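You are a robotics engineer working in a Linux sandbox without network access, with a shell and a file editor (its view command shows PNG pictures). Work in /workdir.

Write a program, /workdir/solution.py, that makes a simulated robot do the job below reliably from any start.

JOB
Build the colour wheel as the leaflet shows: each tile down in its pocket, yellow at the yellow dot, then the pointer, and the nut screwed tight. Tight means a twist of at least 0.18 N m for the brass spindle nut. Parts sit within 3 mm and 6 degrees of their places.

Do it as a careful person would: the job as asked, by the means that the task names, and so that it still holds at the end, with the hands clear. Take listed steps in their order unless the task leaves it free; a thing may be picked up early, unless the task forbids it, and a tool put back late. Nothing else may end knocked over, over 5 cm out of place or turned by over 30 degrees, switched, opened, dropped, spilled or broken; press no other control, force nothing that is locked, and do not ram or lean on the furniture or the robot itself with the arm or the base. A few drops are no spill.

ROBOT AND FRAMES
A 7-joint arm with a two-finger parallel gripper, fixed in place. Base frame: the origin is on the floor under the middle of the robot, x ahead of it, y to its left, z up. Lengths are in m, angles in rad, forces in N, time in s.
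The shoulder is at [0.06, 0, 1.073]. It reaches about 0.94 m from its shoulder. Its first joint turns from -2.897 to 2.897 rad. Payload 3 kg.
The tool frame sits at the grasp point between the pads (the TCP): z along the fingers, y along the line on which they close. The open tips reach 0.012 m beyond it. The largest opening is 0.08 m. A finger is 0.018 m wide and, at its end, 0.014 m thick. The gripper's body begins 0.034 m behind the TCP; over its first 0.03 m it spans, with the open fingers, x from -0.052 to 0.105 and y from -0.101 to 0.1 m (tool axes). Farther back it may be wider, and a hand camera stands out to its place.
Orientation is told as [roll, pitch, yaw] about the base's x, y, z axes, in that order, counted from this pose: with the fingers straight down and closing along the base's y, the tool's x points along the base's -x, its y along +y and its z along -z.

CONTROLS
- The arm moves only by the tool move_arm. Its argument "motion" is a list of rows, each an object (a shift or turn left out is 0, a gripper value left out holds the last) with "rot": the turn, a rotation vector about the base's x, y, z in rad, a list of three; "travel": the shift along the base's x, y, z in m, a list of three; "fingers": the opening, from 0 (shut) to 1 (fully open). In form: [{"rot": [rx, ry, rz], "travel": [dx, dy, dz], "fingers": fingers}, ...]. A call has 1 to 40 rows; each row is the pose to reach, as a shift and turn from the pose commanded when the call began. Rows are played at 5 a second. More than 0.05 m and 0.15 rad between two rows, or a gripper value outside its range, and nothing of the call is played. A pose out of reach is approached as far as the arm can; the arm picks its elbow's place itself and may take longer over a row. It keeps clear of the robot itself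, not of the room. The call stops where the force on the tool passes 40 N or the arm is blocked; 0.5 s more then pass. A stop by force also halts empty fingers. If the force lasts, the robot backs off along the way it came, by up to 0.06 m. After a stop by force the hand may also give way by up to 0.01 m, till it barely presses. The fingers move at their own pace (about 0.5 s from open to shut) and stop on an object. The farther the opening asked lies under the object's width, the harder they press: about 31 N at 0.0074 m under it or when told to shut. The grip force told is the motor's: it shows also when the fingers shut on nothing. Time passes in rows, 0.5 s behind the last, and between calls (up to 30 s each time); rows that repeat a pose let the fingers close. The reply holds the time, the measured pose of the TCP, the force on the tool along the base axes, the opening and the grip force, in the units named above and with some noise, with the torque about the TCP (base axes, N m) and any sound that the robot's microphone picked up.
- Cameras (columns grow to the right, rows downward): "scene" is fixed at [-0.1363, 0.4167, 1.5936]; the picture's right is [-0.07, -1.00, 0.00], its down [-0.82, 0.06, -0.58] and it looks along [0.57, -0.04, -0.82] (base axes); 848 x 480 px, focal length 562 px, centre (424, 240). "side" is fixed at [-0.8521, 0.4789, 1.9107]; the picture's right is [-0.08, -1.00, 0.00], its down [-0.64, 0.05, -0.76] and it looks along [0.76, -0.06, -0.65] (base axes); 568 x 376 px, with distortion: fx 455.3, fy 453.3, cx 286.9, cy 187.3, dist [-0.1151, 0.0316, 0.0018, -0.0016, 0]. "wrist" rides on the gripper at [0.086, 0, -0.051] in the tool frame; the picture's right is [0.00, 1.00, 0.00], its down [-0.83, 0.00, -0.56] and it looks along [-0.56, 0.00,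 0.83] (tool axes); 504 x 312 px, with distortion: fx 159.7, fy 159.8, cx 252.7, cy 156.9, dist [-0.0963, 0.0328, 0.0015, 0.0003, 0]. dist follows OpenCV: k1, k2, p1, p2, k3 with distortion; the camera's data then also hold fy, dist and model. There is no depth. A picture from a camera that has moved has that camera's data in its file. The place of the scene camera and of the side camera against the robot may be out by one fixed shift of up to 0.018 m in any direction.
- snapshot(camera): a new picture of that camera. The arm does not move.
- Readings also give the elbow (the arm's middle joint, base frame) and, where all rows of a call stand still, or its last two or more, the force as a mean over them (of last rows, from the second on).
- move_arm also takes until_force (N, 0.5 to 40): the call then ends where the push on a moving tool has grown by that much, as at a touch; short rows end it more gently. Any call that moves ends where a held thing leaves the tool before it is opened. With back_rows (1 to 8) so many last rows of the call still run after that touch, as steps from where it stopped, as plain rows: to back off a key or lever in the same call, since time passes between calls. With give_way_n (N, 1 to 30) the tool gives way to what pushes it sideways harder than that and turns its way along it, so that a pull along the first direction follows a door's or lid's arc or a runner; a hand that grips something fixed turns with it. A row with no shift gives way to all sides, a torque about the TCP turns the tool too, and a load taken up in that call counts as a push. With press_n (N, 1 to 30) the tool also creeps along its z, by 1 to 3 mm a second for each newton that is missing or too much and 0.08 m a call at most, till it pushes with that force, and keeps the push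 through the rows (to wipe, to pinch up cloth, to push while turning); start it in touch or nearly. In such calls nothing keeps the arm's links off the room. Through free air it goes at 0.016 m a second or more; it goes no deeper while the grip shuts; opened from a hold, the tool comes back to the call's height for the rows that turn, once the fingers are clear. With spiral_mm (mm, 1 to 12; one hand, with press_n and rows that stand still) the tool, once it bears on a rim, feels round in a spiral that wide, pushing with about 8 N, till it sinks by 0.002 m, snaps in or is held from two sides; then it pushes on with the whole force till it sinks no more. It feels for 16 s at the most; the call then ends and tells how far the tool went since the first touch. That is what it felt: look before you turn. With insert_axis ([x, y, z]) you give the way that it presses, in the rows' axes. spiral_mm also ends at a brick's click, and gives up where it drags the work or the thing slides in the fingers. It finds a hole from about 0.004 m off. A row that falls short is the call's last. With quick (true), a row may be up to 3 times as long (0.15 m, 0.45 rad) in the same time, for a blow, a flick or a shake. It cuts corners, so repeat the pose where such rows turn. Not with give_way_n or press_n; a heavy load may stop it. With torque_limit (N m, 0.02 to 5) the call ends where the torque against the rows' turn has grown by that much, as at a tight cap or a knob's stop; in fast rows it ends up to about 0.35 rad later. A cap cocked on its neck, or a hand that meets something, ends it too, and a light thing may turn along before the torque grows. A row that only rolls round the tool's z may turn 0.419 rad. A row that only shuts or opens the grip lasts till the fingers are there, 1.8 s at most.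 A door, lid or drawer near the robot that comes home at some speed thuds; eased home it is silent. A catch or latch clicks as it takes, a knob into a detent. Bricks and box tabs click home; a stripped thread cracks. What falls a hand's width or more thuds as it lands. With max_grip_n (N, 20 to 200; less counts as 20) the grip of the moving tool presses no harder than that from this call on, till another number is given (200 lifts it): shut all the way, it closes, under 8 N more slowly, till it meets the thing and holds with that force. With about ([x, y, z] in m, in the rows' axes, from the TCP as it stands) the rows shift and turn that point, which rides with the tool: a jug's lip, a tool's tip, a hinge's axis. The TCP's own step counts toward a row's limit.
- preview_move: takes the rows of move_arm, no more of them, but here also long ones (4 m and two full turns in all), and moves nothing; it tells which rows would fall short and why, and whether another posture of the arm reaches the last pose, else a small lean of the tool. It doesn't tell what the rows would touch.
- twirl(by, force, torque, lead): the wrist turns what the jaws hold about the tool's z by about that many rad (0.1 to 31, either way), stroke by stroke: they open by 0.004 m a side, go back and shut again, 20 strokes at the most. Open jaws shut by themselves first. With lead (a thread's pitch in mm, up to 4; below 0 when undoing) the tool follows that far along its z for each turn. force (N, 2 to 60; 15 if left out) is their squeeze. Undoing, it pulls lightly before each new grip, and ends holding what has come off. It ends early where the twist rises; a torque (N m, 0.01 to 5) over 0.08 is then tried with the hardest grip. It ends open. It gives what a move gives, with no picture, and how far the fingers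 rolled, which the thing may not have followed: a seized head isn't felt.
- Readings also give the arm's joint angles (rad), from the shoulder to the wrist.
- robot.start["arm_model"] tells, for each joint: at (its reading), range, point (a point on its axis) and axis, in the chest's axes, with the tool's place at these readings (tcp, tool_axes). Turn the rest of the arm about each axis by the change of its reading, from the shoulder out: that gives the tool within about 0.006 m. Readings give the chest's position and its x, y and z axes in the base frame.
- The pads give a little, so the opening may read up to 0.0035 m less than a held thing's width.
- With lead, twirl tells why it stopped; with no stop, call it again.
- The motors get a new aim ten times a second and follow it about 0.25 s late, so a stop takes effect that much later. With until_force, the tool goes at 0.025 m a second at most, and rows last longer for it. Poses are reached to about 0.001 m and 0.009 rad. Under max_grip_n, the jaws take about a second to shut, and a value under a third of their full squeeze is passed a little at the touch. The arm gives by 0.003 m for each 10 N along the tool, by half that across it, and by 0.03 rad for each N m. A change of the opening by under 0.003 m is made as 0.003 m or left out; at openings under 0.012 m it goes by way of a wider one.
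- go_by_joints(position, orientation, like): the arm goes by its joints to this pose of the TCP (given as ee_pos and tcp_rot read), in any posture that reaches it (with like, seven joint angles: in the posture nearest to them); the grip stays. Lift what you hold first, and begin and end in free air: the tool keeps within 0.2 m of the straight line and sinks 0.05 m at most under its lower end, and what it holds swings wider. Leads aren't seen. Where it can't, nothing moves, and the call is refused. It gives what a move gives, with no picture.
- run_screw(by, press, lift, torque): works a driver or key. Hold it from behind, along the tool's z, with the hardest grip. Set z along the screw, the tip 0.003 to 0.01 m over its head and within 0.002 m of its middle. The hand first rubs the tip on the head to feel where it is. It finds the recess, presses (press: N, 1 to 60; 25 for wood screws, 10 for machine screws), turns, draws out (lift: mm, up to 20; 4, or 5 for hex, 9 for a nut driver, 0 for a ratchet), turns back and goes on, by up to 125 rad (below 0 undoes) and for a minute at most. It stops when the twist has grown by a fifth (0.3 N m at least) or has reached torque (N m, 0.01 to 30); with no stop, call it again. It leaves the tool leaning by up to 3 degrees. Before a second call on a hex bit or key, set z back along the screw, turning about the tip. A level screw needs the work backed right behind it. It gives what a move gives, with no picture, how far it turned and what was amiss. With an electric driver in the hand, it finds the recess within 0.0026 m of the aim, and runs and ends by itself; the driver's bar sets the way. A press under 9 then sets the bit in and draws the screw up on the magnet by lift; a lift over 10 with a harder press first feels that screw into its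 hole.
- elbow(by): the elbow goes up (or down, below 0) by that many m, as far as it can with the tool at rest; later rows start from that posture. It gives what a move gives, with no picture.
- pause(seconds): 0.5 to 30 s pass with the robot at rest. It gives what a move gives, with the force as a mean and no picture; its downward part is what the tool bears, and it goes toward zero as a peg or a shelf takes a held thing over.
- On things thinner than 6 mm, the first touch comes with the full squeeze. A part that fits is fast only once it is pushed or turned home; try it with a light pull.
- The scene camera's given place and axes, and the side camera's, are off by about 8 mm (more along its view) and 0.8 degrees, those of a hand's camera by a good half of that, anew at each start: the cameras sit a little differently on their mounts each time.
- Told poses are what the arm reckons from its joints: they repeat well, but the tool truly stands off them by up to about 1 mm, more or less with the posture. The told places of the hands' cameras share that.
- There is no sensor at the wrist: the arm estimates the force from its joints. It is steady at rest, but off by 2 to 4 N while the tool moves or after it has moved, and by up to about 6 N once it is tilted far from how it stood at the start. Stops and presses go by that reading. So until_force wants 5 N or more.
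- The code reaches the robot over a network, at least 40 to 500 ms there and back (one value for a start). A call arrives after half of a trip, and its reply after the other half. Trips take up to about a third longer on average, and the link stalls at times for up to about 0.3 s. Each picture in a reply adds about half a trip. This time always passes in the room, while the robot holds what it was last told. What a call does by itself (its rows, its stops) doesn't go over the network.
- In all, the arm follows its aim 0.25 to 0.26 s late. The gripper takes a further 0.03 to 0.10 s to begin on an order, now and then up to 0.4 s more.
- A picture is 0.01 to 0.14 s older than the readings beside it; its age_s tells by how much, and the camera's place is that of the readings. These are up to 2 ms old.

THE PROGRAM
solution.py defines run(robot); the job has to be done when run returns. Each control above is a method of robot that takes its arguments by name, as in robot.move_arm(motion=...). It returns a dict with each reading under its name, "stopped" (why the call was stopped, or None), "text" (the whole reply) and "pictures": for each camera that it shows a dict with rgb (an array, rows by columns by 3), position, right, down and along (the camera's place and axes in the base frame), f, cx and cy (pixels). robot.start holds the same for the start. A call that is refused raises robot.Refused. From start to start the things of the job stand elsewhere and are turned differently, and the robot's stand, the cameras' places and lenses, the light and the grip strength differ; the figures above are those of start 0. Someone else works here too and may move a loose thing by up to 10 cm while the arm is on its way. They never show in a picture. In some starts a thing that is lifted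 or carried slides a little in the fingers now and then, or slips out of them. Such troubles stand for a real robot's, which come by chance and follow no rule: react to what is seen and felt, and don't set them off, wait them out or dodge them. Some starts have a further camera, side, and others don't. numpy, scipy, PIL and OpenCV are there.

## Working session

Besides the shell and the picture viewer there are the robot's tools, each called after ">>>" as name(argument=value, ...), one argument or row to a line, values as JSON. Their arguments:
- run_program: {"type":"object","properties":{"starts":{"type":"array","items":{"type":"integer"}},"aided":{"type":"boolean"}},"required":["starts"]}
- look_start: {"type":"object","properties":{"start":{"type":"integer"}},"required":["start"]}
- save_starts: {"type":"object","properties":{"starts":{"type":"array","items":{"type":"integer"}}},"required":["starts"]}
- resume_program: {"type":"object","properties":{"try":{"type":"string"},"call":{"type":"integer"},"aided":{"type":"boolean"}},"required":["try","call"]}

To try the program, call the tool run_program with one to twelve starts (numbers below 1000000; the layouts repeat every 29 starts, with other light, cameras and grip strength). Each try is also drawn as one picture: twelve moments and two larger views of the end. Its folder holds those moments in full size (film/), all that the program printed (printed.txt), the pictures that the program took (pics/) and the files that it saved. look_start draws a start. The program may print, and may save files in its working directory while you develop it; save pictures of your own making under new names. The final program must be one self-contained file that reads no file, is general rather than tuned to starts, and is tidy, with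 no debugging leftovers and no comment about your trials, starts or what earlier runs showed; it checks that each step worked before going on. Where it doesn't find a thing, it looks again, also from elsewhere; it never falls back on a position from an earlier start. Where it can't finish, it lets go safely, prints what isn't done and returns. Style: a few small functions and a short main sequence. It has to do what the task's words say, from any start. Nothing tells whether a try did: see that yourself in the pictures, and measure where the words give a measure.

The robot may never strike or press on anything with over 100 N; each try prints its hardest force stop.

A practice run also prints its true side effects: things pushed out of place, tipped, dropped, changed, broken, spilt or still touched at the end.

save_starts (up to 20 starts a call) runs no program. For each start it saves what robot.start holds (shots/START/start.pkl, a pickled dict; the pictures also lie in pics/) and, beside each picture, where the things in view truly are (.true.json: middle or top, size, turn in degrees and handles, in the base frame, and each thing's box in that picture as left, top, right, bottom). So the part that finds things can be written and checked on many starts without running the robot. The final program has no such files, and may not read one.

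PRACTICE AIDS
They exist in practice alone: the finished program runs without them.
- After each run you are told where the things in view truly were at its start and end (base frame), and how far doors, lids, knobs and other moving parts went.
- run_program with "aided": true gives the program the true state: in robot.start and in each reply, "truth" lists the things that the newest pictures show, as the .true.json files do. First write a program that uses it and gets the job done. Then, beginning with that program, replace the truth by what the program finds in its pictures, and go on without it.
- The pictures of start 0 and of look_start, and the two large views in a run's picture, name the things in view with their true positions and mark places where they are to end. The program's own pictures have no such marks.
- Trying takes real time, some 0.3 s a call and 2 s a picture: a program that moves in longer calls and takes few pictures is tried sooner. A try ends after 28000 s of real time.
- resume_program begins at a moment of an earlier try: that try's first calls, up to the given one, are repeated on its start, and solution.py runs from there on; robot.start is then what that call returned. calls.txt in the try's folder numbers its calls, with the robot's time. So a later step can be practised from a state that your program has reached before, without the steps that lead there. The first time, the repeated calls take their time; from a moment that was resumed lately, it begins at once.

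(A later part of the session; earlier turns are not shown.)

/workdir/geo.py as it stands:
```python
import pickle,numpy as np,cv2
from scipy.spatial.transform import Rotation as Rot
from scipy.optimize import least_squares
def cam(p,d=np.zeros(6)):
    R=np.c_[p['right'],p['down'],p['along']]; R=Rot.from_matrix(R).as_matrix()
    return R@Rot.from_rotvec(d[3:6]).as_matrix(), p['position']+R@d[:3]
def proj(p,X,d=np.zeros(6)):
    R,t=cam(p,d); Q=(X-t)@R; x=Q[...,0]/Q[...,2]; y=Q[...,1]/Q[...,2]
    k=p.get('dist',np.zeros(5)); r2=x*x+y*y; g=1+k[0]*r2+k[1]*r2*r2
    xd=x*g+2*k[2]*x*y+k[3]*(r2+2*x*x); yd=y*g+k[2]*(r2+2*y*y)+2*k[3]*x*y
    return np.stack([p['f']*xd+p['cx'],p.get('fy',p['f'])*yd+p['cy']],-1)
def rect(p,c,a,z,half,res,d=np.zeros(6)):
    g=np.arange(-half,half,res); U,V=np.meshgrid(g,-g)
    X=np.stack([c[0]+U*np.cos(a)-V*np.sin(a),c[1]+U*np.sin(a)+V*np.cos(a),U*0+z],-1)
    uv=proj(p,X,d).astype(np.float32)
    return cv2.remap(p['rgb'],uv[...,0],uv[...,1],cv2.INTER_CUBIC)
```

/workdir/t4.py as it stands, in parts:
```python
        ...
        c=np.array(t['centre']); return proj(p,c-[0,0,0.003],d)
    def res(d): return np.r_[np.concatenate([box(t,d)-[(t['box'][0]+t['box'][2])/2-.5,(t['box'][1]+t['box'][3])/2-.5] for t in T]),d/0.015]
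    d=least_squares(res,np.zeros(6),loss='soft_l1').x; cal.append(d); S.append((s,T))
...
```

View /workdir/v/a.png

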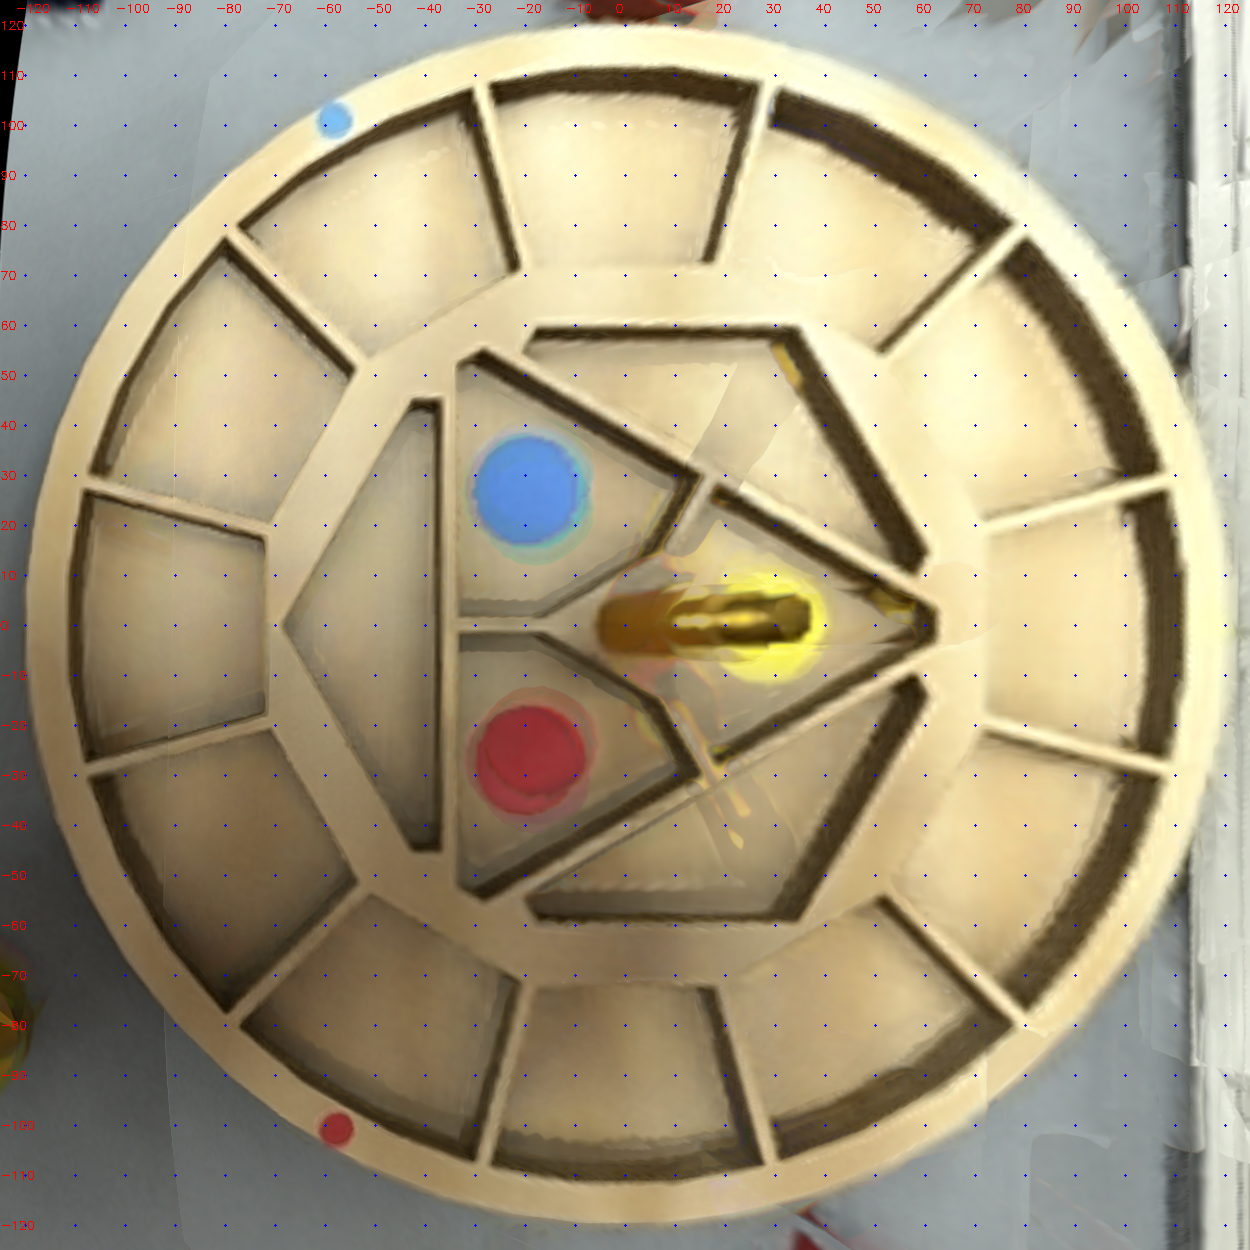

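```bash
cd /workdir; sed -i "s/\/2-.5\] for t in T\]/\/2-.5] for t in T if 'box' in t]/" t4.py; python3 t4.py 2>&1 | tail -34
```

```text
[[ 0.47   0.33   0.763]
 [ 0.53   0.416  0.775]
 [ 0.601  0.132  0.774]
 [ 0.496  0.305  0.766]
 [ 0.616 -0.027 -0.019]
 [ 0.515 -0.148 -0.007]
 [ 0.531  0.339  0.769]
 [ 0.446  0.443  0.78 ]
 [ 0.471  0.405  0.772]
 [ 0.427  0.373  0.775]
 [ 0.46   0.341  0.768]
 [ 0.67   0.    -0.005]
 [ 0.563  0.386  0.776]
 [ 0.435  0.372  0.778]
 [ 0.464  0.273  0.78 ]
 [ 0.671 -0.048 -0.013]
 [ 0.53   0.344  0.775]
 [ 0.506  0.365  0.763]
 [ 0.463  0.343  0.783]
 [ 0.46   0.273  0.771]
 [ 0.47   0.405  0.77 ]
 [ 0.72  -0.042 -0.01 ]
 [ 0.398  0.333  0.773]
 [ 0.567  0.306  0.783]
 [ 0.462  0.407  0.784]
 [ 0.505  0.372  0.764]
 [ 0.62   0.017 -0.007]
 [ 0.429  0.378  0.784]
 [ 0.529  0.341  0.761]]
[np.float64(0.86), np.float64(0.85), np.float64(0.81), np.float64(0.83), np.float64(0.88), np.float64(0.74), np.float64(0.85), np.float64(0.85), np.float64(0.82), np.float64(0.83), np.float64(0.87), np.float64(0.88), np.float64(0.86), np.float64(0.87), np.float64(0.75), np.float64(0.88), np.float64(0.76), np.float64(0.78), np.float64(0.82), np.float64(0.75), np.float64(0.81), np.float64(0.88), np.float64(0.8), np.float64(0.86), np.float64(0.84), np.float64(0.83), np.float64(0.88), np.float64(0.83), np.float64(0.82)]
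[np.float64(0.41), np.float64(0.52), np.float64(0.35), np.float64(0.39), np.float64(0.46), np.float64(0.33), np.float64(0.47), np.float64(0.51), np.float64(0.48), np.float64(0.44), np.float64(0.42), np.float64(0.52), np.float64(0.5), np.float64(0.44), np.float64(0.35), np.float64(0.49), np.float64(0.45), np.float64(0.47), np.float64(0.41), np.float64(0.35), np.float64(0.47), np.float64(0.53), np.float64(0.4), np.float64(0.46), np.float64(0.47), np.float64(0.45), np.float64(0.47), np.float64(0.43), np.float64(0.45)]
```

View /workdir/v/a.png

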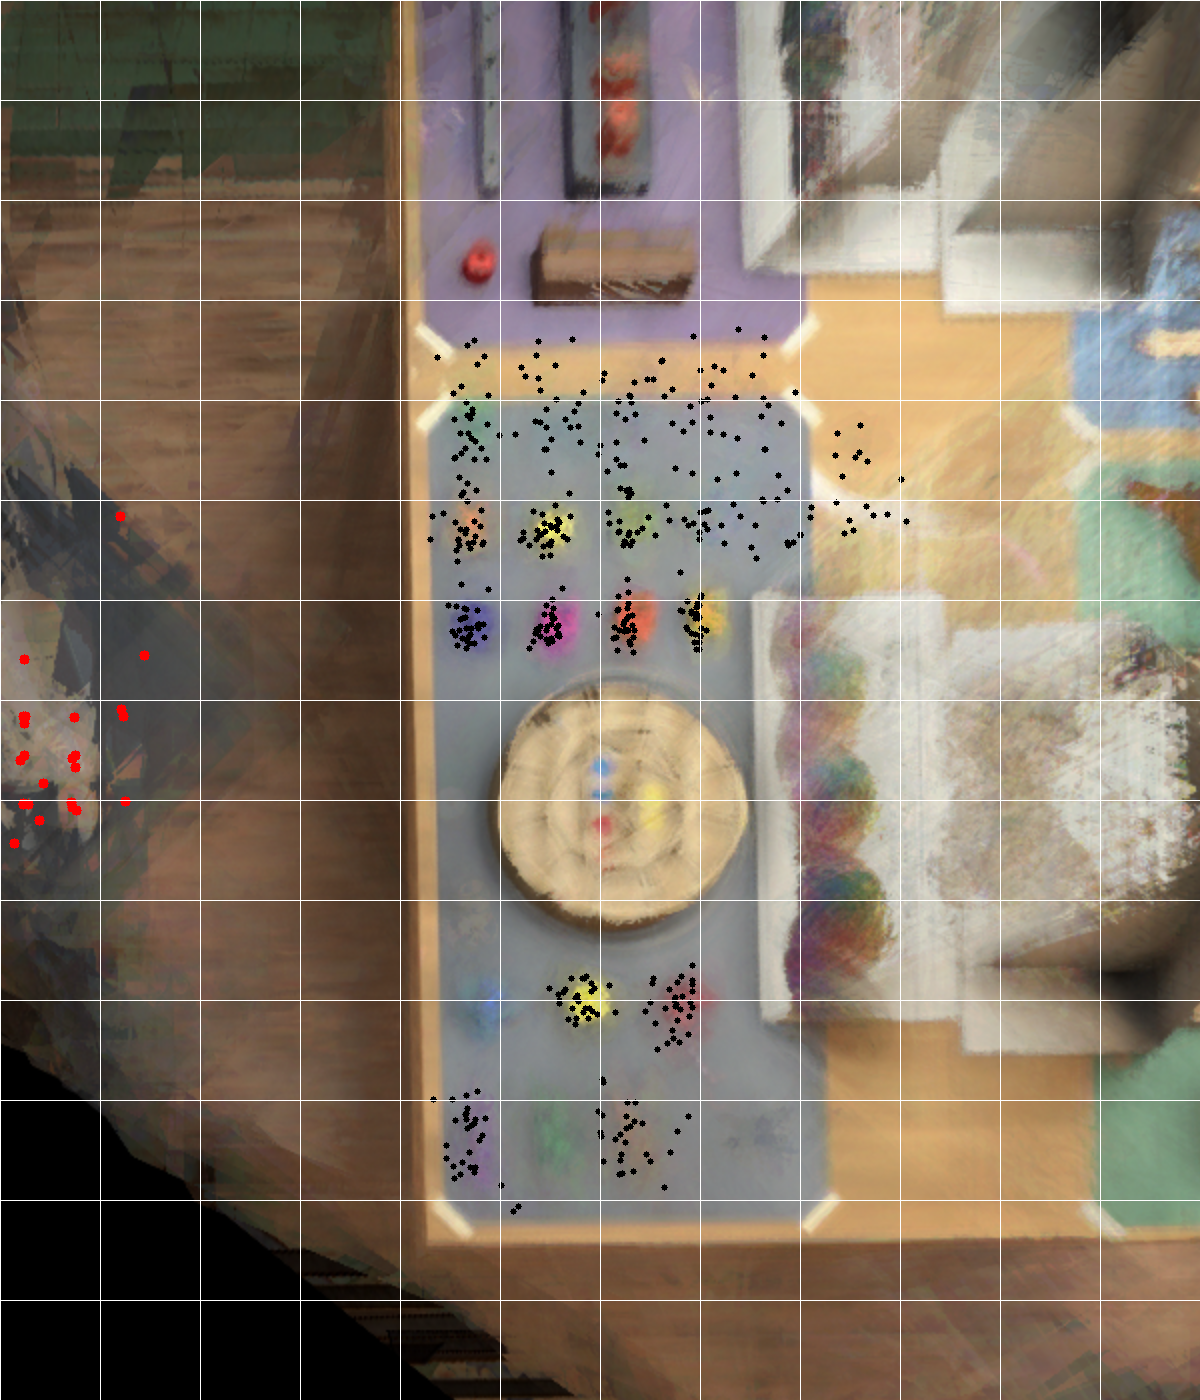

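```bash
cd /workdir; cat > t5.py <<'EOF'
from geo import *
import json
F,cal=pickle.load(open('frames.pkl','rb'))
Rz=lambda t:np.array([[np.cos(t),-np.sin(t)],[np.sin(t),np.cos(t)]])
for i in range(29):
    s=pickle.load(open(f'shots/{i}/start.pkl','rb')); p=s['pictures']['scene']
    T=json.load(open(f'shots/{i}/pics/000_scene.true.json'))['things']
    c=Rz(F[i][2])@[0.15,-0.33]+F[i][:2]
    im=rect(p,c,F[i][2],0.75,0.09,0.002,cal[i]).max(2).astype(np.float32)
    g=cv2.GaussianBlur(im,(0,0),4)/cv2.GaussianBlur(im,(0,0),15); y,x=np.unravel_index(g.argmin(),g.shape)
    q=np.array([x*.002-.09,.09-y*.002]); w=Rz(F[i][2])@q+c
    far=[(t['name'][:-5],round(float(np.hypot(t['centre'][0]-.06,t['centre'][1])),3),(( np.array(t['centre'][:2])-F[i][:2])@Rz(F[i][2])).round(2).tolist()) for t in T]
    print(i,'ptr %.3f'%np.hypot(w[0]-.06,w[1]),(q+[.15,-.33]).round(2),'tray %.2f'%np.hypot(F[i][0]-.06,F[i][1]),[f for f in far if f[1]>0.785])
ims=[]
for i,b in ((12,(290,0)),(11,(540,0)),(16,(240,50)),(20,(550,0)),(13,(600,0)),(25,(480,0)),(18,(270,30)),(28,(250,0))):
    s=pickle.load(open(f'shots/{i}/start.pkl','rb')); im=s['pictures']['scene']['rgb'][b[1]:b[1]+170,b[0]:b[0]+190,::-1]
    ims.append(cv2.resize(im,None,fx=2.2,fy=2.2,interpolation=cv2.INTER_CUBIC))
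cv2.imwrite('v/a.png',np.vstack([np.hstack(ims[:4]),np.hstack(ims[4:])]))
EOF
python3 t5.py
```

```text
0 ptr 0.770 [ 0.15 -0.33] tray 0.53 [('blue ring', 0.864, [0.31, 0.28])]
1 ptr 0.860 [ 0.15 -0.33] tray 0.63 [('red ring', 0.821, [0.11, 0.4]), ('blue ring', 0.851, [0.19, 0.26])]
2 ptr 0.883 [ 0.13 -0.35] tray 0.56 [('orange triangle', 0.811, [0.02, -0.35])]
3 ptr 0.838 [ 0.21 -0.32] tray 0.53 [('red ring', 0.828, [0.26, 0.35]), ('blue ring', 0.791, [0.24, 0.27])]
4 ptr 0.819 [ 0.21 -0.28] tray 0.56 [('red ring', 0.885, [0.27, 0.34])]
5 ptr 0.819 [ 0.22 -0.32] tray 0.48 []
6 ptr 0.890 [ 0.2  -0.36] tray 0.58 [('red ring', 0.803, [0.15, 0.42]), ('blue ring', 0.851, [0.24, 0.32])]
7 ptr 0.820 [ 0.18 -0.33] tray 0.59 [('amber ring', 0.829, [0.19, 0.25]), ('violet ring', 0.847, [0.09, 0.46]), ('blue ring', 0.848, [0.18, 0.32])]
8 ptr 0.801 [ 0.17 -0.3 ] tray 0.58 [('red ring', 0.82, [0.14, 0.4])]
9 ptr 0.768 [ 0.17 -0.34] tray 0.52 [('red ring', 0.831, [0.2, 0.41]), ('blue ring', 0.825, [0.25, 0.27])]
10 ptr 0.739 [ 0.13 -0.31] tray 0.53 [('red ring', 0.875, [0.3, 0.32])]
11 ptr 0.867 [ 0.19 -0.33] tray 0.61 [('amber ring', 0.869, [0.21, 0.28]), ('red ring', 0.879, [0.18, 0.38])]
12 ptr 0.879 [ 0.17 -0.3 ] tray 0.63 [('red ring', 0.86, [0.17, 0.39]), ('blue ring', 0.837, [0.19, 0.26])]
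13 ptr 0.832 [ 0.24 -0.33] tray 0.53 [('red ring', 0.874, [0.26, 0.37])]
14 ptr 0.749 [ 0.12 -0.35] tray 0.49 []
15 ptr 0.790 [ 0.11 -0.27] tray 0.61 [('red ring', 0.883, [0.16, 0.46]), ('blue ring', 0.843, [0.2, 0.27])]
16 ptr 0.849 [ 0.14 -0.38] tray 0.58 []
17 ptr 0.812 [ 0.15 -0.32] tray 0.58 []
18 ptr 0.730 [ 0.09 -0.34] tray 0.53 [('red ring', 0.822, [0.24, 0.34])]
19 ptr 0.736 [ 0.13 -0.33] tray 0.48 []
20 ptr 0.780 [ 0.15 -0.28] tray 0.58 [('red ring', 0.805, [0.11, 0.41])]
21 ptr 0.882 [ 0.14 -0.33] tray 0.66 [('red ring', 0.879, [0.18, 0.3]), ('violet ring', 0.824, [0.07, 0.41]), ('blue ring', 0.802, [0.1, 0.28]), ('red kite', 0.792, [0.09, -0.22])]
22 ptr 0.825 [ 0.24 -0.42] tray 0.47 [('red ring', 0.802, [0.24, 0.37])]
23 ptr 0.886 [ 0.16 -0.36] tray 0.59 [('red ring', 0.855, [0.26, 0.34])]
24 ptr 0.831 [ 0.21 -0.3 ] tray 0.57 [('blue ring', 0.837, [0.21, 0.29])]
25 ptr 0.861 [ 0.2  -0.33] tray 0.58 [('red ring', 0.826, [0.16, 0.4]), ('blue ring', 0.813, [0.19, 0.31])]
26 ptr 0.771 [ 0.14 -0.34] tray 0.56 [('red ring', 0.885, [0.27, 0.29])]
27 ptr 0.745 [ 0.14 -0.33] tray 0.53 [('violet ring', 0.826, [0.16, 0.44])]
28 ptr 0.878 [ 0.21 -0.31] tray 0.58 [('red ring', 0.799, [0.16, 0.38]), ('blue ring', 0.816, [0.21, 0.29])]
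```

View /workdir/v/a.png

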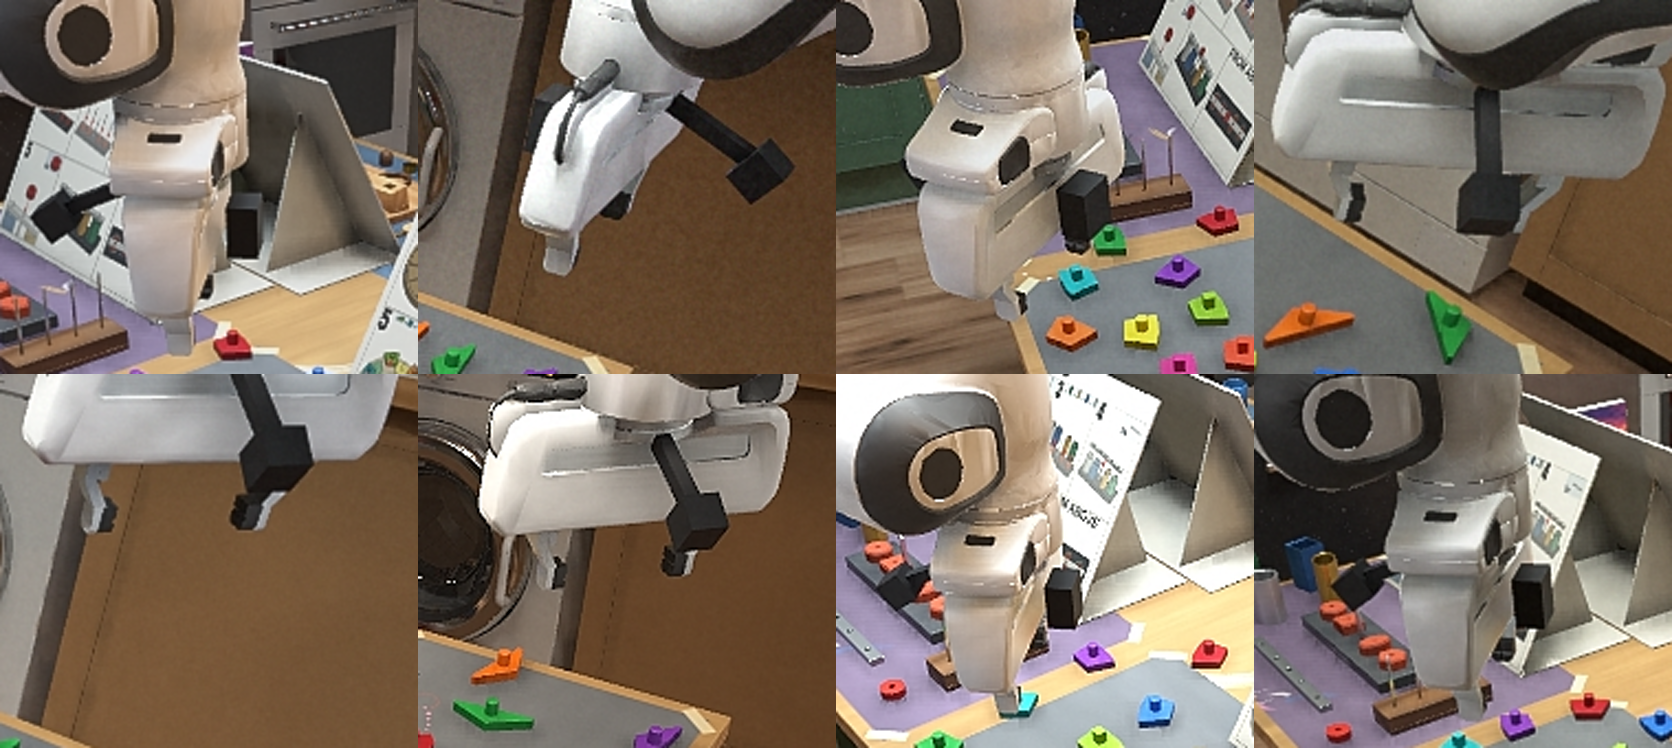

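```bash
cd /workdir; cat > t6.py <<'EOF'
from geo import *
import json
L=[r['pictures']['wrist'] for r in pickle.load(open('runs/003_start0/log.pkl','rb'))]
d=np.load('cal0.npy')[:6]
T={t['name']:t for t in json.load(open('shots/0/pics/000_scene.true.json'))['things']}
def panel(i,c,a,z,half=0.05):
    im=rect(L[i],c,a,z,half,half/200,d)[...,::-1].copy()
    for k in range(-5,6):
        for j in range(-5,6): cv2.circle(im,(int(200+k*2/half),int(200+j*2/half)),1,(255,255,255) if k or j else (0,0,255),-1)
    return im
P=[]
for i,n in ((11,'indigo ring tile'),(10,'orange ring tile'),(11,'magenta ring tile'),(11,'yellow ring tile'),(14,'yellow kite tile'),(15,'red kite tile'),(8,'orange triangle tile'),(14,'orange triangle tile')):
    P.append(panel(i,T[n]['centre'],np.radians(T[n]['yaw']),0.748))
P.append(panel(14,[0.52,0.07],0,0.748)); P.append(panel(15,[0.80,0.21],0,0.743,0.07)); P.append(panel(16,[0.43,0.17],0,0.752)); P.append(panel(13,[0.43,0.17],0,0.752))
cv2.imwrite('v/a.png',np.vstack([np.hstack(P[k:k+4]) for k in (0,4,8)]))
EOF
python3 t6.py
```

```text
(no output)
```

View /workdir/v/a.png

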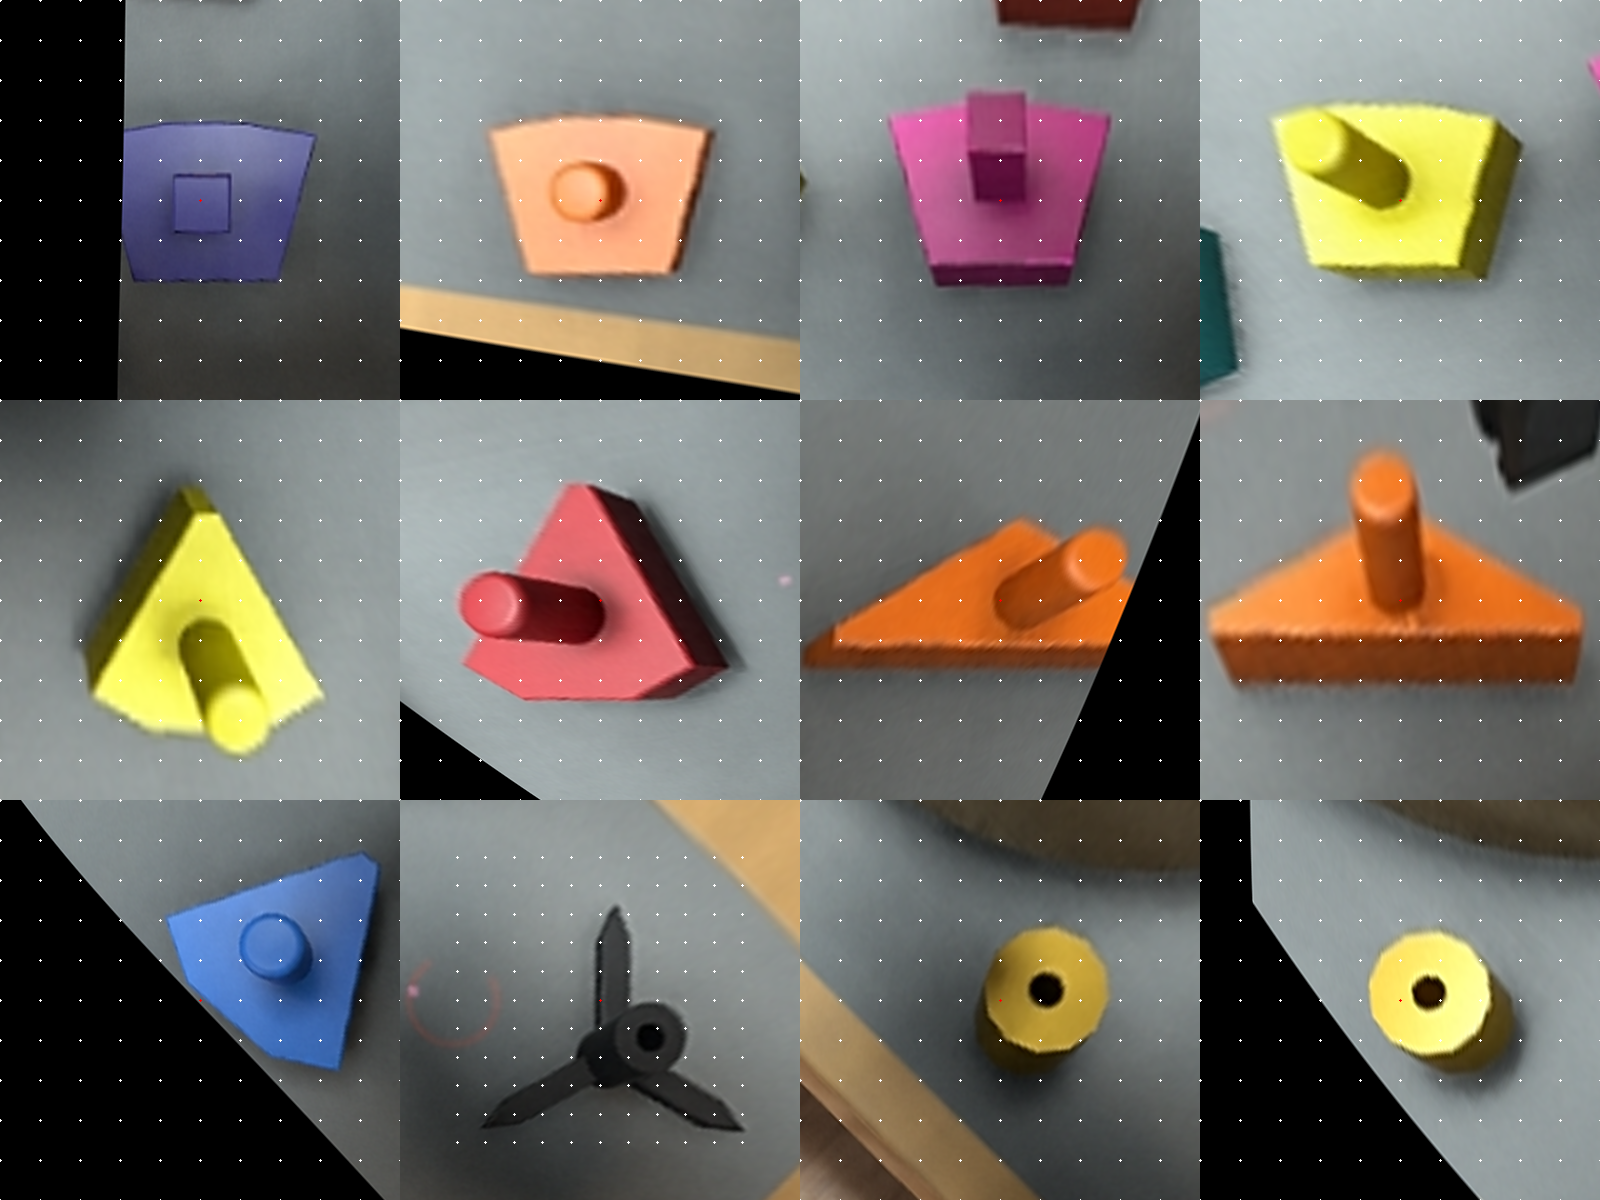

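```bash
cd /workdir; cat > edge.py <<'EOF'
from geo import *
def Rz(a): return Rot.from_euler('z',a).as_matrix()
def prep(p):
    if 'lab' not in p:
        p['lab']=cv2.GaussianBlur(cv2.cvtColor(p['rgb'].astype(np.float32),cv2.COLOR_RGB2YCrCb),(0,0),0.5)
    return p['lab']
def planes(P,z0,z1):
    e=np.roll(P,-1,0)-P; n=np.c_[e[:,1],-e[:,0]]; n/=np.linalg.norm(n,axis=1)[:,None]
    N=np.r_[np.c_[n,0*n[:,0]],[[0,0,1],[0,0,-1]]]; return N,np.r_[(n*P).sum(1),z1,-z0]
def hidden(X,eye,pr,grow=-2e-4):
    N,o=planes(*pr); a=(o+grow)-X@N.T; b=(eye-X)@N.T
    with np.errstate(all='ignore'): t=a/b
    lo=np.where(b<0,t,0).max(1); hi=np.where(b>0,t,1).min(1); return np.maximum(lo,0)<hi
def loop(P,z,counts):
    Q=np.roll(P,-1,0); X=[];T=[];N=[]
    for a,b,k in zip(P,Q,counts):
        s=(np.arange(k)+1.)/(k+1); e=(b-a)/np.linalg.norm(b-a)
        X.append(np.c_[a+s[:,None]*(b-a),np.full(k,z)]); T.append(np.tile([*e,0],(k,1)))
    return np.vstack(X),np.vstack(T)
def measure(p,d,X,T,R,pol=None):
    u=proj(p,X,d); t=proj(p,X+1e-4*T,d)-u; t/=np.linalg.norm(t,axis=1)[:,None]; n=np.c_[-t[:,1],t[:,0]]
    s=np.arange(-R-1,R+1.01,.25); im=prep(p); prof=0
    for k in (-1,0,1):
        g=(u[:,None]+s[None,:,None]*n[:,None]+k*.8*t[:,None]).astype(np.float32)
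        prof=prof+cv2.remap(im,g[...,0],g[...,1],cv2.INTER_CUBIC)/3
    G=prof[:,4:]-prof[:,:-4]; s=s[2:-2]
    m=np.linalg.norm(G,axis=2) if pol is None else np.maximum(G[...,0]*pol[:,None],0)
    pk=(m[:,1:-1]>=m[:,:-2])&(m[:,1:-1]>m[:,2:]); sc=pk*m[:,1:-1]*np.exp(-.5*(s[1:-1]/R)**2)
    j=sc.argmax(1)+1; i=np.arange(len(j)); a,b,c=m[i,j-1],m[i,j],m[i,j+1]
    off=s[j]+.25*.5*(a-c)/np.minimum(a-2*b+c,-1e-6)
    h,w=im.shape[:2]; Rm,tc=cam(p,d); Q=(X-tc)@Rm
    ok=(sc.max(1)>6)&(u[:,0]>4)&(u[:,0]<w-5)&(u[:,1]>4)&(u[:,1]<h-5)&(Q[:,2]>0.3*np.linalg.norm(Q,axis=1))&~((u[:,1]>208)&(abs(u[:,0]-252)>55))
    return u+off[:,None]*n,n,ok
def sym(h): h=np.array(h); return np.r_[h*[1,-1],h[::-1]]
def ring(q): return sym([(q[0],q[1]),(q[2],q[3]),(q[4],q[5])])
def kite(q): return sym([(q[0],q[1]),(q[2],q[3]),(q[4],q[5])])
def tri(q): return np.array([(q[0],-q[1]),(q[2],-q[1]),(q[3],0),(q[2],q[1]),(q[0],q[1])])
def cnt(P,step): return np.maximum(1,(np.linalg.norm(np.roll(P,-1,0)-P,axis=1)/step).astype(int)-1)
EOF
cat > t7.py <<'EOF'
from edge import *
L=[r['pictures']['wrist'] for r in pickle.load(open('runs/003_start0/log.pkl','rb'))]
d=np.load('cal0.npy')[:6]
q0=np.array([72,18,108,27.3,111.5,9.5, 10,15,18.5,28,62.5,3, 37,45,42.5,68.5, 7,120,30])/1000
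C=[cnt(f,0.004) for f in (ring(q0),kite(q0[6:]),tri(q0[12:]))]
def model(q):
    X=[];T=[];K=[]
    for P,c,angs in ((ring(q),C[0],range(0,360,30)),(kite(q[6:]),C[1],(0,120,240)),(tri(q[12:]),C[2],(60,180,300))):
        x,t=loop(P,0,c)
        for a in angs:
            R=Rz(np.radians(a)); X.append(x@R.T);T.append(t@R.T)
    X=np.vstack(X);T=np.vstack(T); a=np.radians(np.arange(0,360,3.)+1); O=np.c_[np.cos(a),np.sin(a),0*a]*q[17]; OT=np.c_[np.sin(a),-np.cos(a),0*a]
    return np.r_[X,X-[0,0,q[16]],O],np.r_[T,T,OT],np.r_[np.zeros(len(X)),np.ones(len(X)),np.full(len(O),2)]
V=[1,2,3,4,5,6,7,8,9,13]
x=np.r_[d,0.47432,0.33249,0.7703,np.radians(44.9),q0[:18],np.zeros(6*len(V))]
for it,Rr in enumerate((2,1.5,1.2,1.2)):
    X,T,K=model(x[10:]); R=Rz(x[9]); W=X@R.T+x[6:9]; T=T@R.T; N=np.c_[-T[:,1],T[:,0],0*T[:,0]]; M=[]
    for j,i in enumerate(V):
        dd=x[:6]+x[28+6*j:34+6*j]; eye=cam(L[i],dd)[1]
        face=((eye-W)*N).sum(1)>0
        u=proj(L[i],W,dd); t=proj(L[i],W+1e-4*T,dd)-u; t/=np.linalg.norm(t,axis=1)[:,None]; n=np.c_[-t[:,1],t[:,0]]
        wd=((proj(L[i],W-[0,0,0.007],dd)-u)*n).sum(1)
        pol=np.where(K==1,1,-1)*np.sign(wd)
        a,n,ok=measure(L[i],dd,W,T,Rr,pol)
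        ok&=face&(abs(wd)>3); M.append((a[ok],n[ok],ok))
    def res(x):
        W=model(x[10:])[0]@Rz(x[9]).T+x[6:9]
        return np.concatenate([((proj(L[i],W[ok],x[:6]+x[28+6*j:34+6*j])-a)*n).sum(1) for j,(i,(a,n,ok)) in enumerate(zip(V,M))]+[x[28:]/np.tile([3e-4]*3+[1e-3]*3,len(V))*.4,(x[10:28]-q0[:18])*30])
    s=least_squares(res,x,loss='cauchy',f_scale=.25,x_scale=1e-3); x=s.x
    print(len(s.fun),np.median(abs(s.fun)).round(3),(x[:6]*1000).round(2),x[6:10].round(4),(x[10:28]*1000).round(2))
print((x[28:].reshape(-1,6)*1000).round(2)); np.save('cal1.npy',x)
EOF
python3 t7.py
```

```text
2582 0.068 [-0.96 -0.52  7.39  0.6  -2.29 -7.16] [0.474  0.3327 0.7702 0.785 ] [ 72.44  17.93 108.96  27.71 112.12   9.76   9.39  13.61  18.3   28.8
  62.57   3.21  36.93  45.58  43.02  69.35   6.45 120.76]
2578 0.065 [-0.97 -0.52  7.35  0.51 -2.29 -7.1 ] [0.474  0.3327 0.7703 0.785 ] [ 72.45  17.92 108.99  27.71 112.12   9.67   9.41  13.42  18.29  28.81
  62.58   3.19  36.93  45.57  43.03  69.34   6.45 120.77]
2576 0.068 [-0.97 -0.51  7.33  0.5  -2.29 -7.08] [0.474  0.3327 0.7703 0.7849] [ 72.45  17.91 108.99  27.71 112.13   9.68   9.41  13.41  18.29  28.81
  62.58   3.19  36.94  45.58  43.02  69.34   6.45 120.78]
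2576 0.068 [-0.97 -0.51  7.33  0.52 -2.29 -7.09] [0.474  0.3327 0.7703 0.7849] [ 72.45  17.91 108.99  27.71 112.12   9.67   9.41  13.44  18.29  28.81
  62.57   3.19  36.93  45.58  43.02  69.34   6.45 120.77]
[[-0.   -0.   -0.   -0.   -0.   -0.  ]
 [-0.03  0.04 -0.05 -0.17  0.12  0.22]
 [ 0.09 -0.04  0.18  0.36  0.32 -0.09]
 [-0.07 -0.05 -0.1  -2.46 -0.14  0.48]
 [-0.08  0.04 -0.05  0.28 -2.38 -0.35]
 [-0.01 -0.17 -0.02  0.11  0.06 -0.13]
 [ 0.04  0.02  0.    0.31 -0.01 -0.24]
 [-0.04  0.03  0.05 -0.14  0.05  0.16]
 [ 0.03  0.09  0.03 -0.33  0.05  0.11]
 [ 0.09 -0.03  0.02 -0.17 -0.28 -0.06]]
```

```bash
cd /workdir; sed -i "s/cv2.cvtColor(p\['rgb'\].astype(np.float32),cv2.COLOR_RGB2YCrCb)/cv2.cvtColor((255*(p['rgb']\/255.)**GAM).astype(np.float32),cv2.COLOR_RGB2YCrCb)/; s/^from geo import \*/from geo import *\nimport os\nGAM=float(os.environ.get('GAM',1))/" edge.py; for g in 1.5 2.2; do GAM=$g python3 t7.py | sed -n 7,8p; done
cat > t8.py <<'EOF'
from edge import *
import json
L=[r['pictures']['wrist'] for r in pickle.load(open('runs/003_start0/log.pkl','rb'))]
d=np.load('cal1.npy')[:6]
TT={t['name'][:-5]:t for t in json.load(open('shots/0/pics/000_scene.true.json'))['things']}
def run(shape,q0,mid,items):
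    q0=np.array(q0)/1000; C=cnt(shape(q0),0.002); nq=len(q0); x=list(q0)+[0.010]
    for n,V in items:
        a=np.radians(TT[n]['yaw']+90); x+=[*(np.array(TT[n]['centre'][:2])-mid*np.array([np.cos(a),np.sin(a)])),a,0.74]
    x=np.array(x); x0=x.copy(); obs=[(k,i) for k,(n,V) in enumerate(items) for i in V]; nb=len(x); x=np.r_[x,np.zeros(3*len(obs))]
    def model(x):
        P=shape(x[:nq]); X,T=loop(P,0,C); return P,np.r_[X,X+[0,0,x[nq]]],np.r_[T,T]
    for Rr in (3,2,1.5,1.2,1.2):
        P,X,T=model(x); M=[]
        for j,(k,i) in enumerate(obs):
            px,py,a,z=x[nq+1+4*k:nq+5+4*k]; R=Rz(a); t=np.array([px,py,z])+x[nb+3*j:nb+3*j+3]; eye=(cam(L[i],d)[1]-t)@R
            kn=np.array([[1,1],[-1,1],[-1,-1],[1,-1]])*.010+[mid,0]
            vis=~hidden(X,eye,(P,0,x[nq]),-5e-5)&~hidden(X,eye,(kn,0,.03))
            W=X@R.T+t; a_,n,ok=measure(L[i],d,W,T@R.T,Rr)
            wd=((proj(L[i],W-[0,0,0.01],d)-proj(L[i],W,d))*n).sum(1); front=((eye-X)*np.c_[T[:,1],-T[:,0],0*T[:,0]]).sum(1)>0
            ok&=vis&~(front&(abs(wd)<3)); M.append((a_[ok],n[ok],ok))
        def res(x):
            X=model(x)[1]; r=[]
            for j,((k,i),(a_,n,ok)) in enumerate(zip(obs,M)):
                px,py,a,z=x[nq+1+4*k:nq+5+4*k]
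                r.append(((proj(L[i],X[ok]@Rz(a).T+[px,py,z]+x[nb+3*j:nb+3*j+3],d)-a_)*n).sum(1))
            return np.concatenate(r+[x[nb:]/2e-4*.3,(x[:nb]-x0)*10,[(x[0]-x0[0])*1e4]])
        s=least_squares(res,x,loss='cauchy',f_scale=.25,x_scale=1e-3); x=s.x
    print(len(s.fun),np.median(abs(s.fun)).round(3),(x[:nq+1]*1000).round(2),x[nq+4:nb:4].round(4),(x[nq+1:nb]-x0[nq+1:]).round(4)[:8])
run(ring,[73,17.5,108.3,27,111.3,9.5],0.092,[('magenta ring',[0,2,3,10,11,12]),('vermilion ring',[2,3,7,10,11]),('indigo ring',[1,3,10,11,12]),('yellow ring',[3,10,11,12]),('orange ring',[1,10,11]),('lime ring',[2,3,7,10])])
run(kite,[10,13.4,18.3,28,62,3],0.036,[('yellow kite',[1,2,3,8,9,13,14]),('red kite',[2,7,8,9,13,15])])
run(tri,[37.5,45,42.7,68.5],0.053,[('orange triangle',[1,8,9,13,14,15])])
EOF
for g in 1 2.2; do GAM=$g python3 t7.py >/dev/null;  GAM=$g python3 t8.py; done
```

```text
2566 0.067 [-0.96 -0.54  7.36  0.46 -2.28 -7.11] [0.474  0.3327 0.7703 0.785 ] [ 72.43  17.92 109.01  27.73 112.14   9.67   9.38  13.39  18.28  28.83
  62.62   3.18  36.9   45.59  43.03  69.36   6.66 120.74]
2531 0.072 [-0.95 -0.56  7.37  0.38 -2.25 -7.1 ] [0.474  0.3328 0.7704 0.7851] [ 72.41  17.93 109.02  27.74 112.16   9.69   9.37  13.46  18.32  28.83
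  62.66   3.16  36.87  45.6   43.04  69.38   6.91 120.71]
1726 0.088 [ 73.    17.5  108.26  26.92 111.28   9.72  10.3 ] [0.7428 0.7426 0.7388 0.7429 0.7419 0.7436] [ 0.0005 -0.0003  0.0044  0.0028  0.0003  0.0006  0.0002  0.0026]
861 0.08 [10.   13.23 18.43 27.87 61.7   2.88 10.17] [0.743  0.7425] [ 0.0004  0.0004 -0.0018  0.003   0.0006  0.0002 -0.004   0.0025]
582 0.083 [37.5  45.04 42.51 68.63 10.21] [0.7435] [0.0004 0.0003 0.0001 0.0035]
1668 0.098 [ 73.    17.37 108.06  26.79 111.07   9.73  10.87] [0.7426 0.7422 0.7401 0.7422 0.7413 0.7431] [ 0.0003 -0.0006  0.0007  0.0026  0.0003  0.0007  0.0018  0.0022]
817 0.096 [10.   13.32 18.34 27.78 61.6   2.76 10.58] [0.7423 0.743 ] [ 0.0004  0.0003 -0.0024  0.0023 -0.0002  0.0004 -0.0024  0.003 ]
569 0.086 [37.5  44.96 42.13 68.22 10.83] [0.7427] [ 0.0005  0.0004 -0.      0.0027]
```

```bash
cd /workdir; GAM=1.5 python3 t7.py >/dev/null; cat > t9.py <<'EOF'
from edge import *
L=[r['pictures']['wrist'] for r in pickle.load(open('runs/003_start0/log.pkl','rb'))]
x=np.load('cal1.npy'); d=x[:6]; c=x[6:8]
def side(i,c,z0=0.735,z1=0.845):
    eye=cam(L[i],d)[1]; h=np.r_[c,0]-eye; h[2]=0; h/=np.linalg.norm(h); r=np.array([h[1],-h[0],0])
    U,Z=np.meshgrid(np.arange(-.02,.02,.000125),np.arange(z1,z0,-.000125))
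    X=np.r_[c,0]+U[...,None]*r+Z[...,None]*[0,0,1]; uv=proj(L[i],X,d).astype(np.float32)
    im=cv2.remap(L[i]['rgb'],uv[...,0],uv[...,1],cv2.INTER_CUBIC)[...,::-1].copy()
    for z in np.arange(0.74,z1,.005):
        y=int(round((z1-z)/.000125)); cv2.putText(im,'%.3f'%z,(0,y),0,.4,(255,0,0)); 
        for u in range(-15,16,5): cv2.circle(im,(160+u*8,y),1,(255,255,255) if u else (0,0,255),-1)
    cv2.putText(im,'el %.0f'%np.degrees(np.arctan2(eye[2]-.8,np.linalg.norm(eye[:2]-c))),(200,20),0,.6,(0,0,255))
    return im
cv2.imwrite('v/a.png',np.hstack([side(i,c) for i in (6,2,13,10,14)]))
EOF
python3 t9.py
```

```text
(no output)
```

View /workdir/v/a.png

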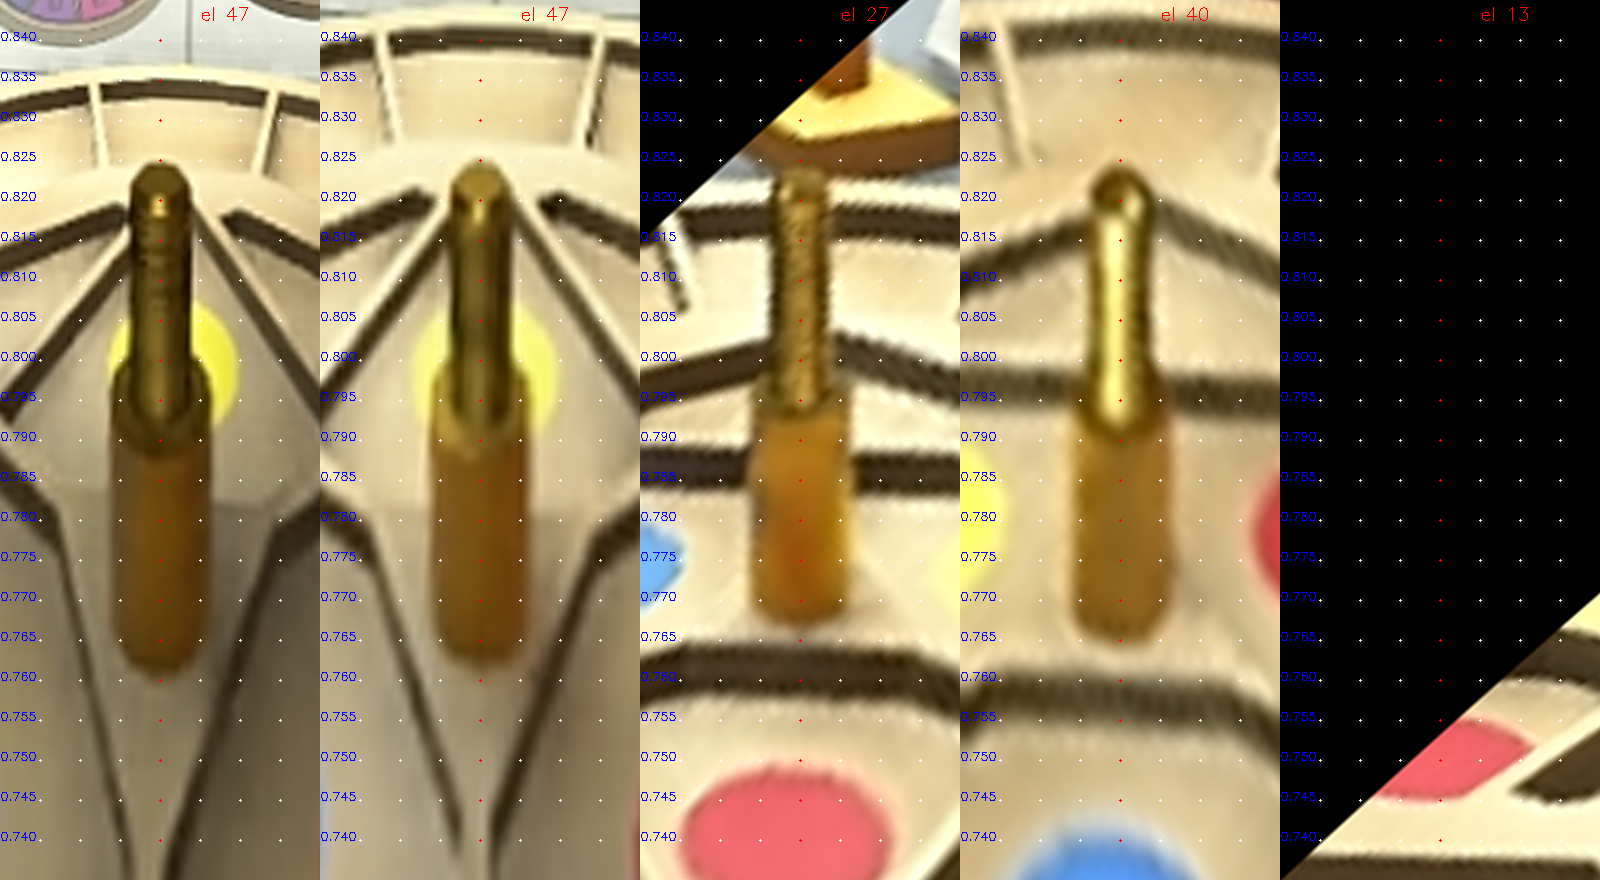

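```bash
cd /workdir; cat > exp_head.py <<'EOF'
import numpy as np, pickle, time
from scipy.spatial.transform import Rotation as Rot
R0=np.diag([-1.,1,-1])
def pose(r): return np.array(r['ee_pos']), Rot.from_euler('xyz',r['tcp_rot']).as_matrix()@R0
def ori(yaw,pitch=0): return (Rot.from_euler('z',yaw)*Rot.from_euler('y',pitch)).as_matrix()@R0
class A:
    def __init__(s,robot): s.robot=robot; s.r=robot.start; s.p,s.R=pose(s.r); s.log=[]
    def say(s,tag):
        p,R=pose(s.r); r=s.r
        print(tag,'t',r['time'],'p',np.round(p,4),'err',np.round((p-s.p)*1000,1),np.round(Rot.from_matrix(R@s.R.T).as_rotvec()*1000),'F',r['force'],'M',r['torque'],'w',r['width'],r['finger_force'],r['stopped'] or '',[k+':'+str(r[k]) for k in r if k not in ('stopped','text','time','ee_pos','tcp_rot','force','torque','width','finger_force','joint angles','elbow','chest position','chest axes','pictures',"joints allow a turn about the tool's z of")])
    def go(s,p,R=None,f=None,step=0.04,hold=0,tag='go',**kw):
        R=s.R if R is None else R; p=np.array(p,float)
        d=p-s.p; w=Rot.from_matrix(R@s.R.T).as_rotvec()
        n=int(max(np.linalg.norm(d)/step,np.linalg.norm(w)/0.14))+1
        rows=[dict(travel=(d*min(1,(i+1)/n)).tolist(),rot=(w*min(1,(i+1)/n)).tolist()) for i in range(n+hold)]
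        if f is not None:
            for r in rows: r['fingers']=f/0.08
        s.r=s.robot.move_arm(motion=rows,**kw); s.p,s.R=p,R; s.say(tag)
        if s.r['stopped']: s.p,s.R=pose(s.r)
    def snap(s,cam='wrist'):
        r=s.robot.snapshot(camera=cam); r['pictures'][cam]['reply']=s.r; s.log.append(r); print('snap',len(s.log)-1)
        pickle.dump(s.log,open('log.pkl','wb'))
EOF
cp exp_head.py solution.py; cat >> solution.py <<'EOF'
def run(robot):
    a=A(robot); y=0.785; c=np.array([0.474,0.3327]); U=lambda t:np.array([np.cos(t),np.sin(t)])
    a.go([0.53,0.1,0.85],ori(y),f=0.0); a.snap()
    a.go([0.56,0.115,0.765]); a.snap()
    for k in range(4): a.go(a.p,tag='same')
    for k in range(6): a.go(a.p+[0.0003,0,0],tag='+x')
    for k in range(6): a.go(a.p-[0.0003,0,0],tag='-x')
    for k in range(3): a.go(a.p,ori(y+0.003*(k+1)),tag='+yaw')
    a.r=robot.pause(seconds=2); a.say('pause')
    a.go([0.56,0.115,0.757],ori(y))
    for z in np.arange(0.755,0.7485,-0.001): a.go([0.56,0.115,z],hold=2,tag='touch')
    a.go([0.56,0.115,0.8],f=0.035)
    # yellow kite
    t=np.radians(230); k=np.array([0.5904,0.1704])-0.003*U(t); g=0.785+np.pi/2+0.3
    g=t-np.pi
    a.go([*k,0.8],ori(g)); a.snap()
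    a.go([*k,0.768]); a.snap()
    a.go(a.p,f=0,tag='shut'); a.snap()
    a.go([*k,0.8]); a.snap()
    a.go([*k,0.84]); q=c+0.033*U(y)
    a.go([*q,0.84],ori(g+y-t+2*np.pi*0)) if False else None
    a.go([*k,0.84],ori(g-1.2)); a.snap()
    a.go([*k,0.8],ori(g)); a.go([*k,0.768]); a.go(a.p,f=0.025); a.snap(); a.go([*k,0.83])
    # magenta
    t=np.radians(40.2); k=np.array([0.3045,0.4367])
    a.go([0.4,0.25,0.87],ori(t),f=0.035); a.go([*k,0.8]); a.snap(); a.go([*k,0.768]); a.snap(); a.go(a.p,f=0,tag='shut'); a.snap()
    a.go([*k,0.81]); a.snap()
    q=c+0.092*U(y+np.radians(30))
    a.go([*k,0.85]); a.go([*q,0.85],ori(y+np.radians(30))); a.snap(); a.go([*q,0.82]); a.snap(); a.go([*q,0.802]); a.snap();a.snap('scene')
    for z in (0.799,0.797,0.795,0.793,0.791,0.790,0.789,0.788): a.go([*q,z],hold=2,tag='ins')
    a.snap(); a.go(a.p,f=0.022); a.go([*q,0.83]); a.snap()
EOF
```

```text
(no output)
```

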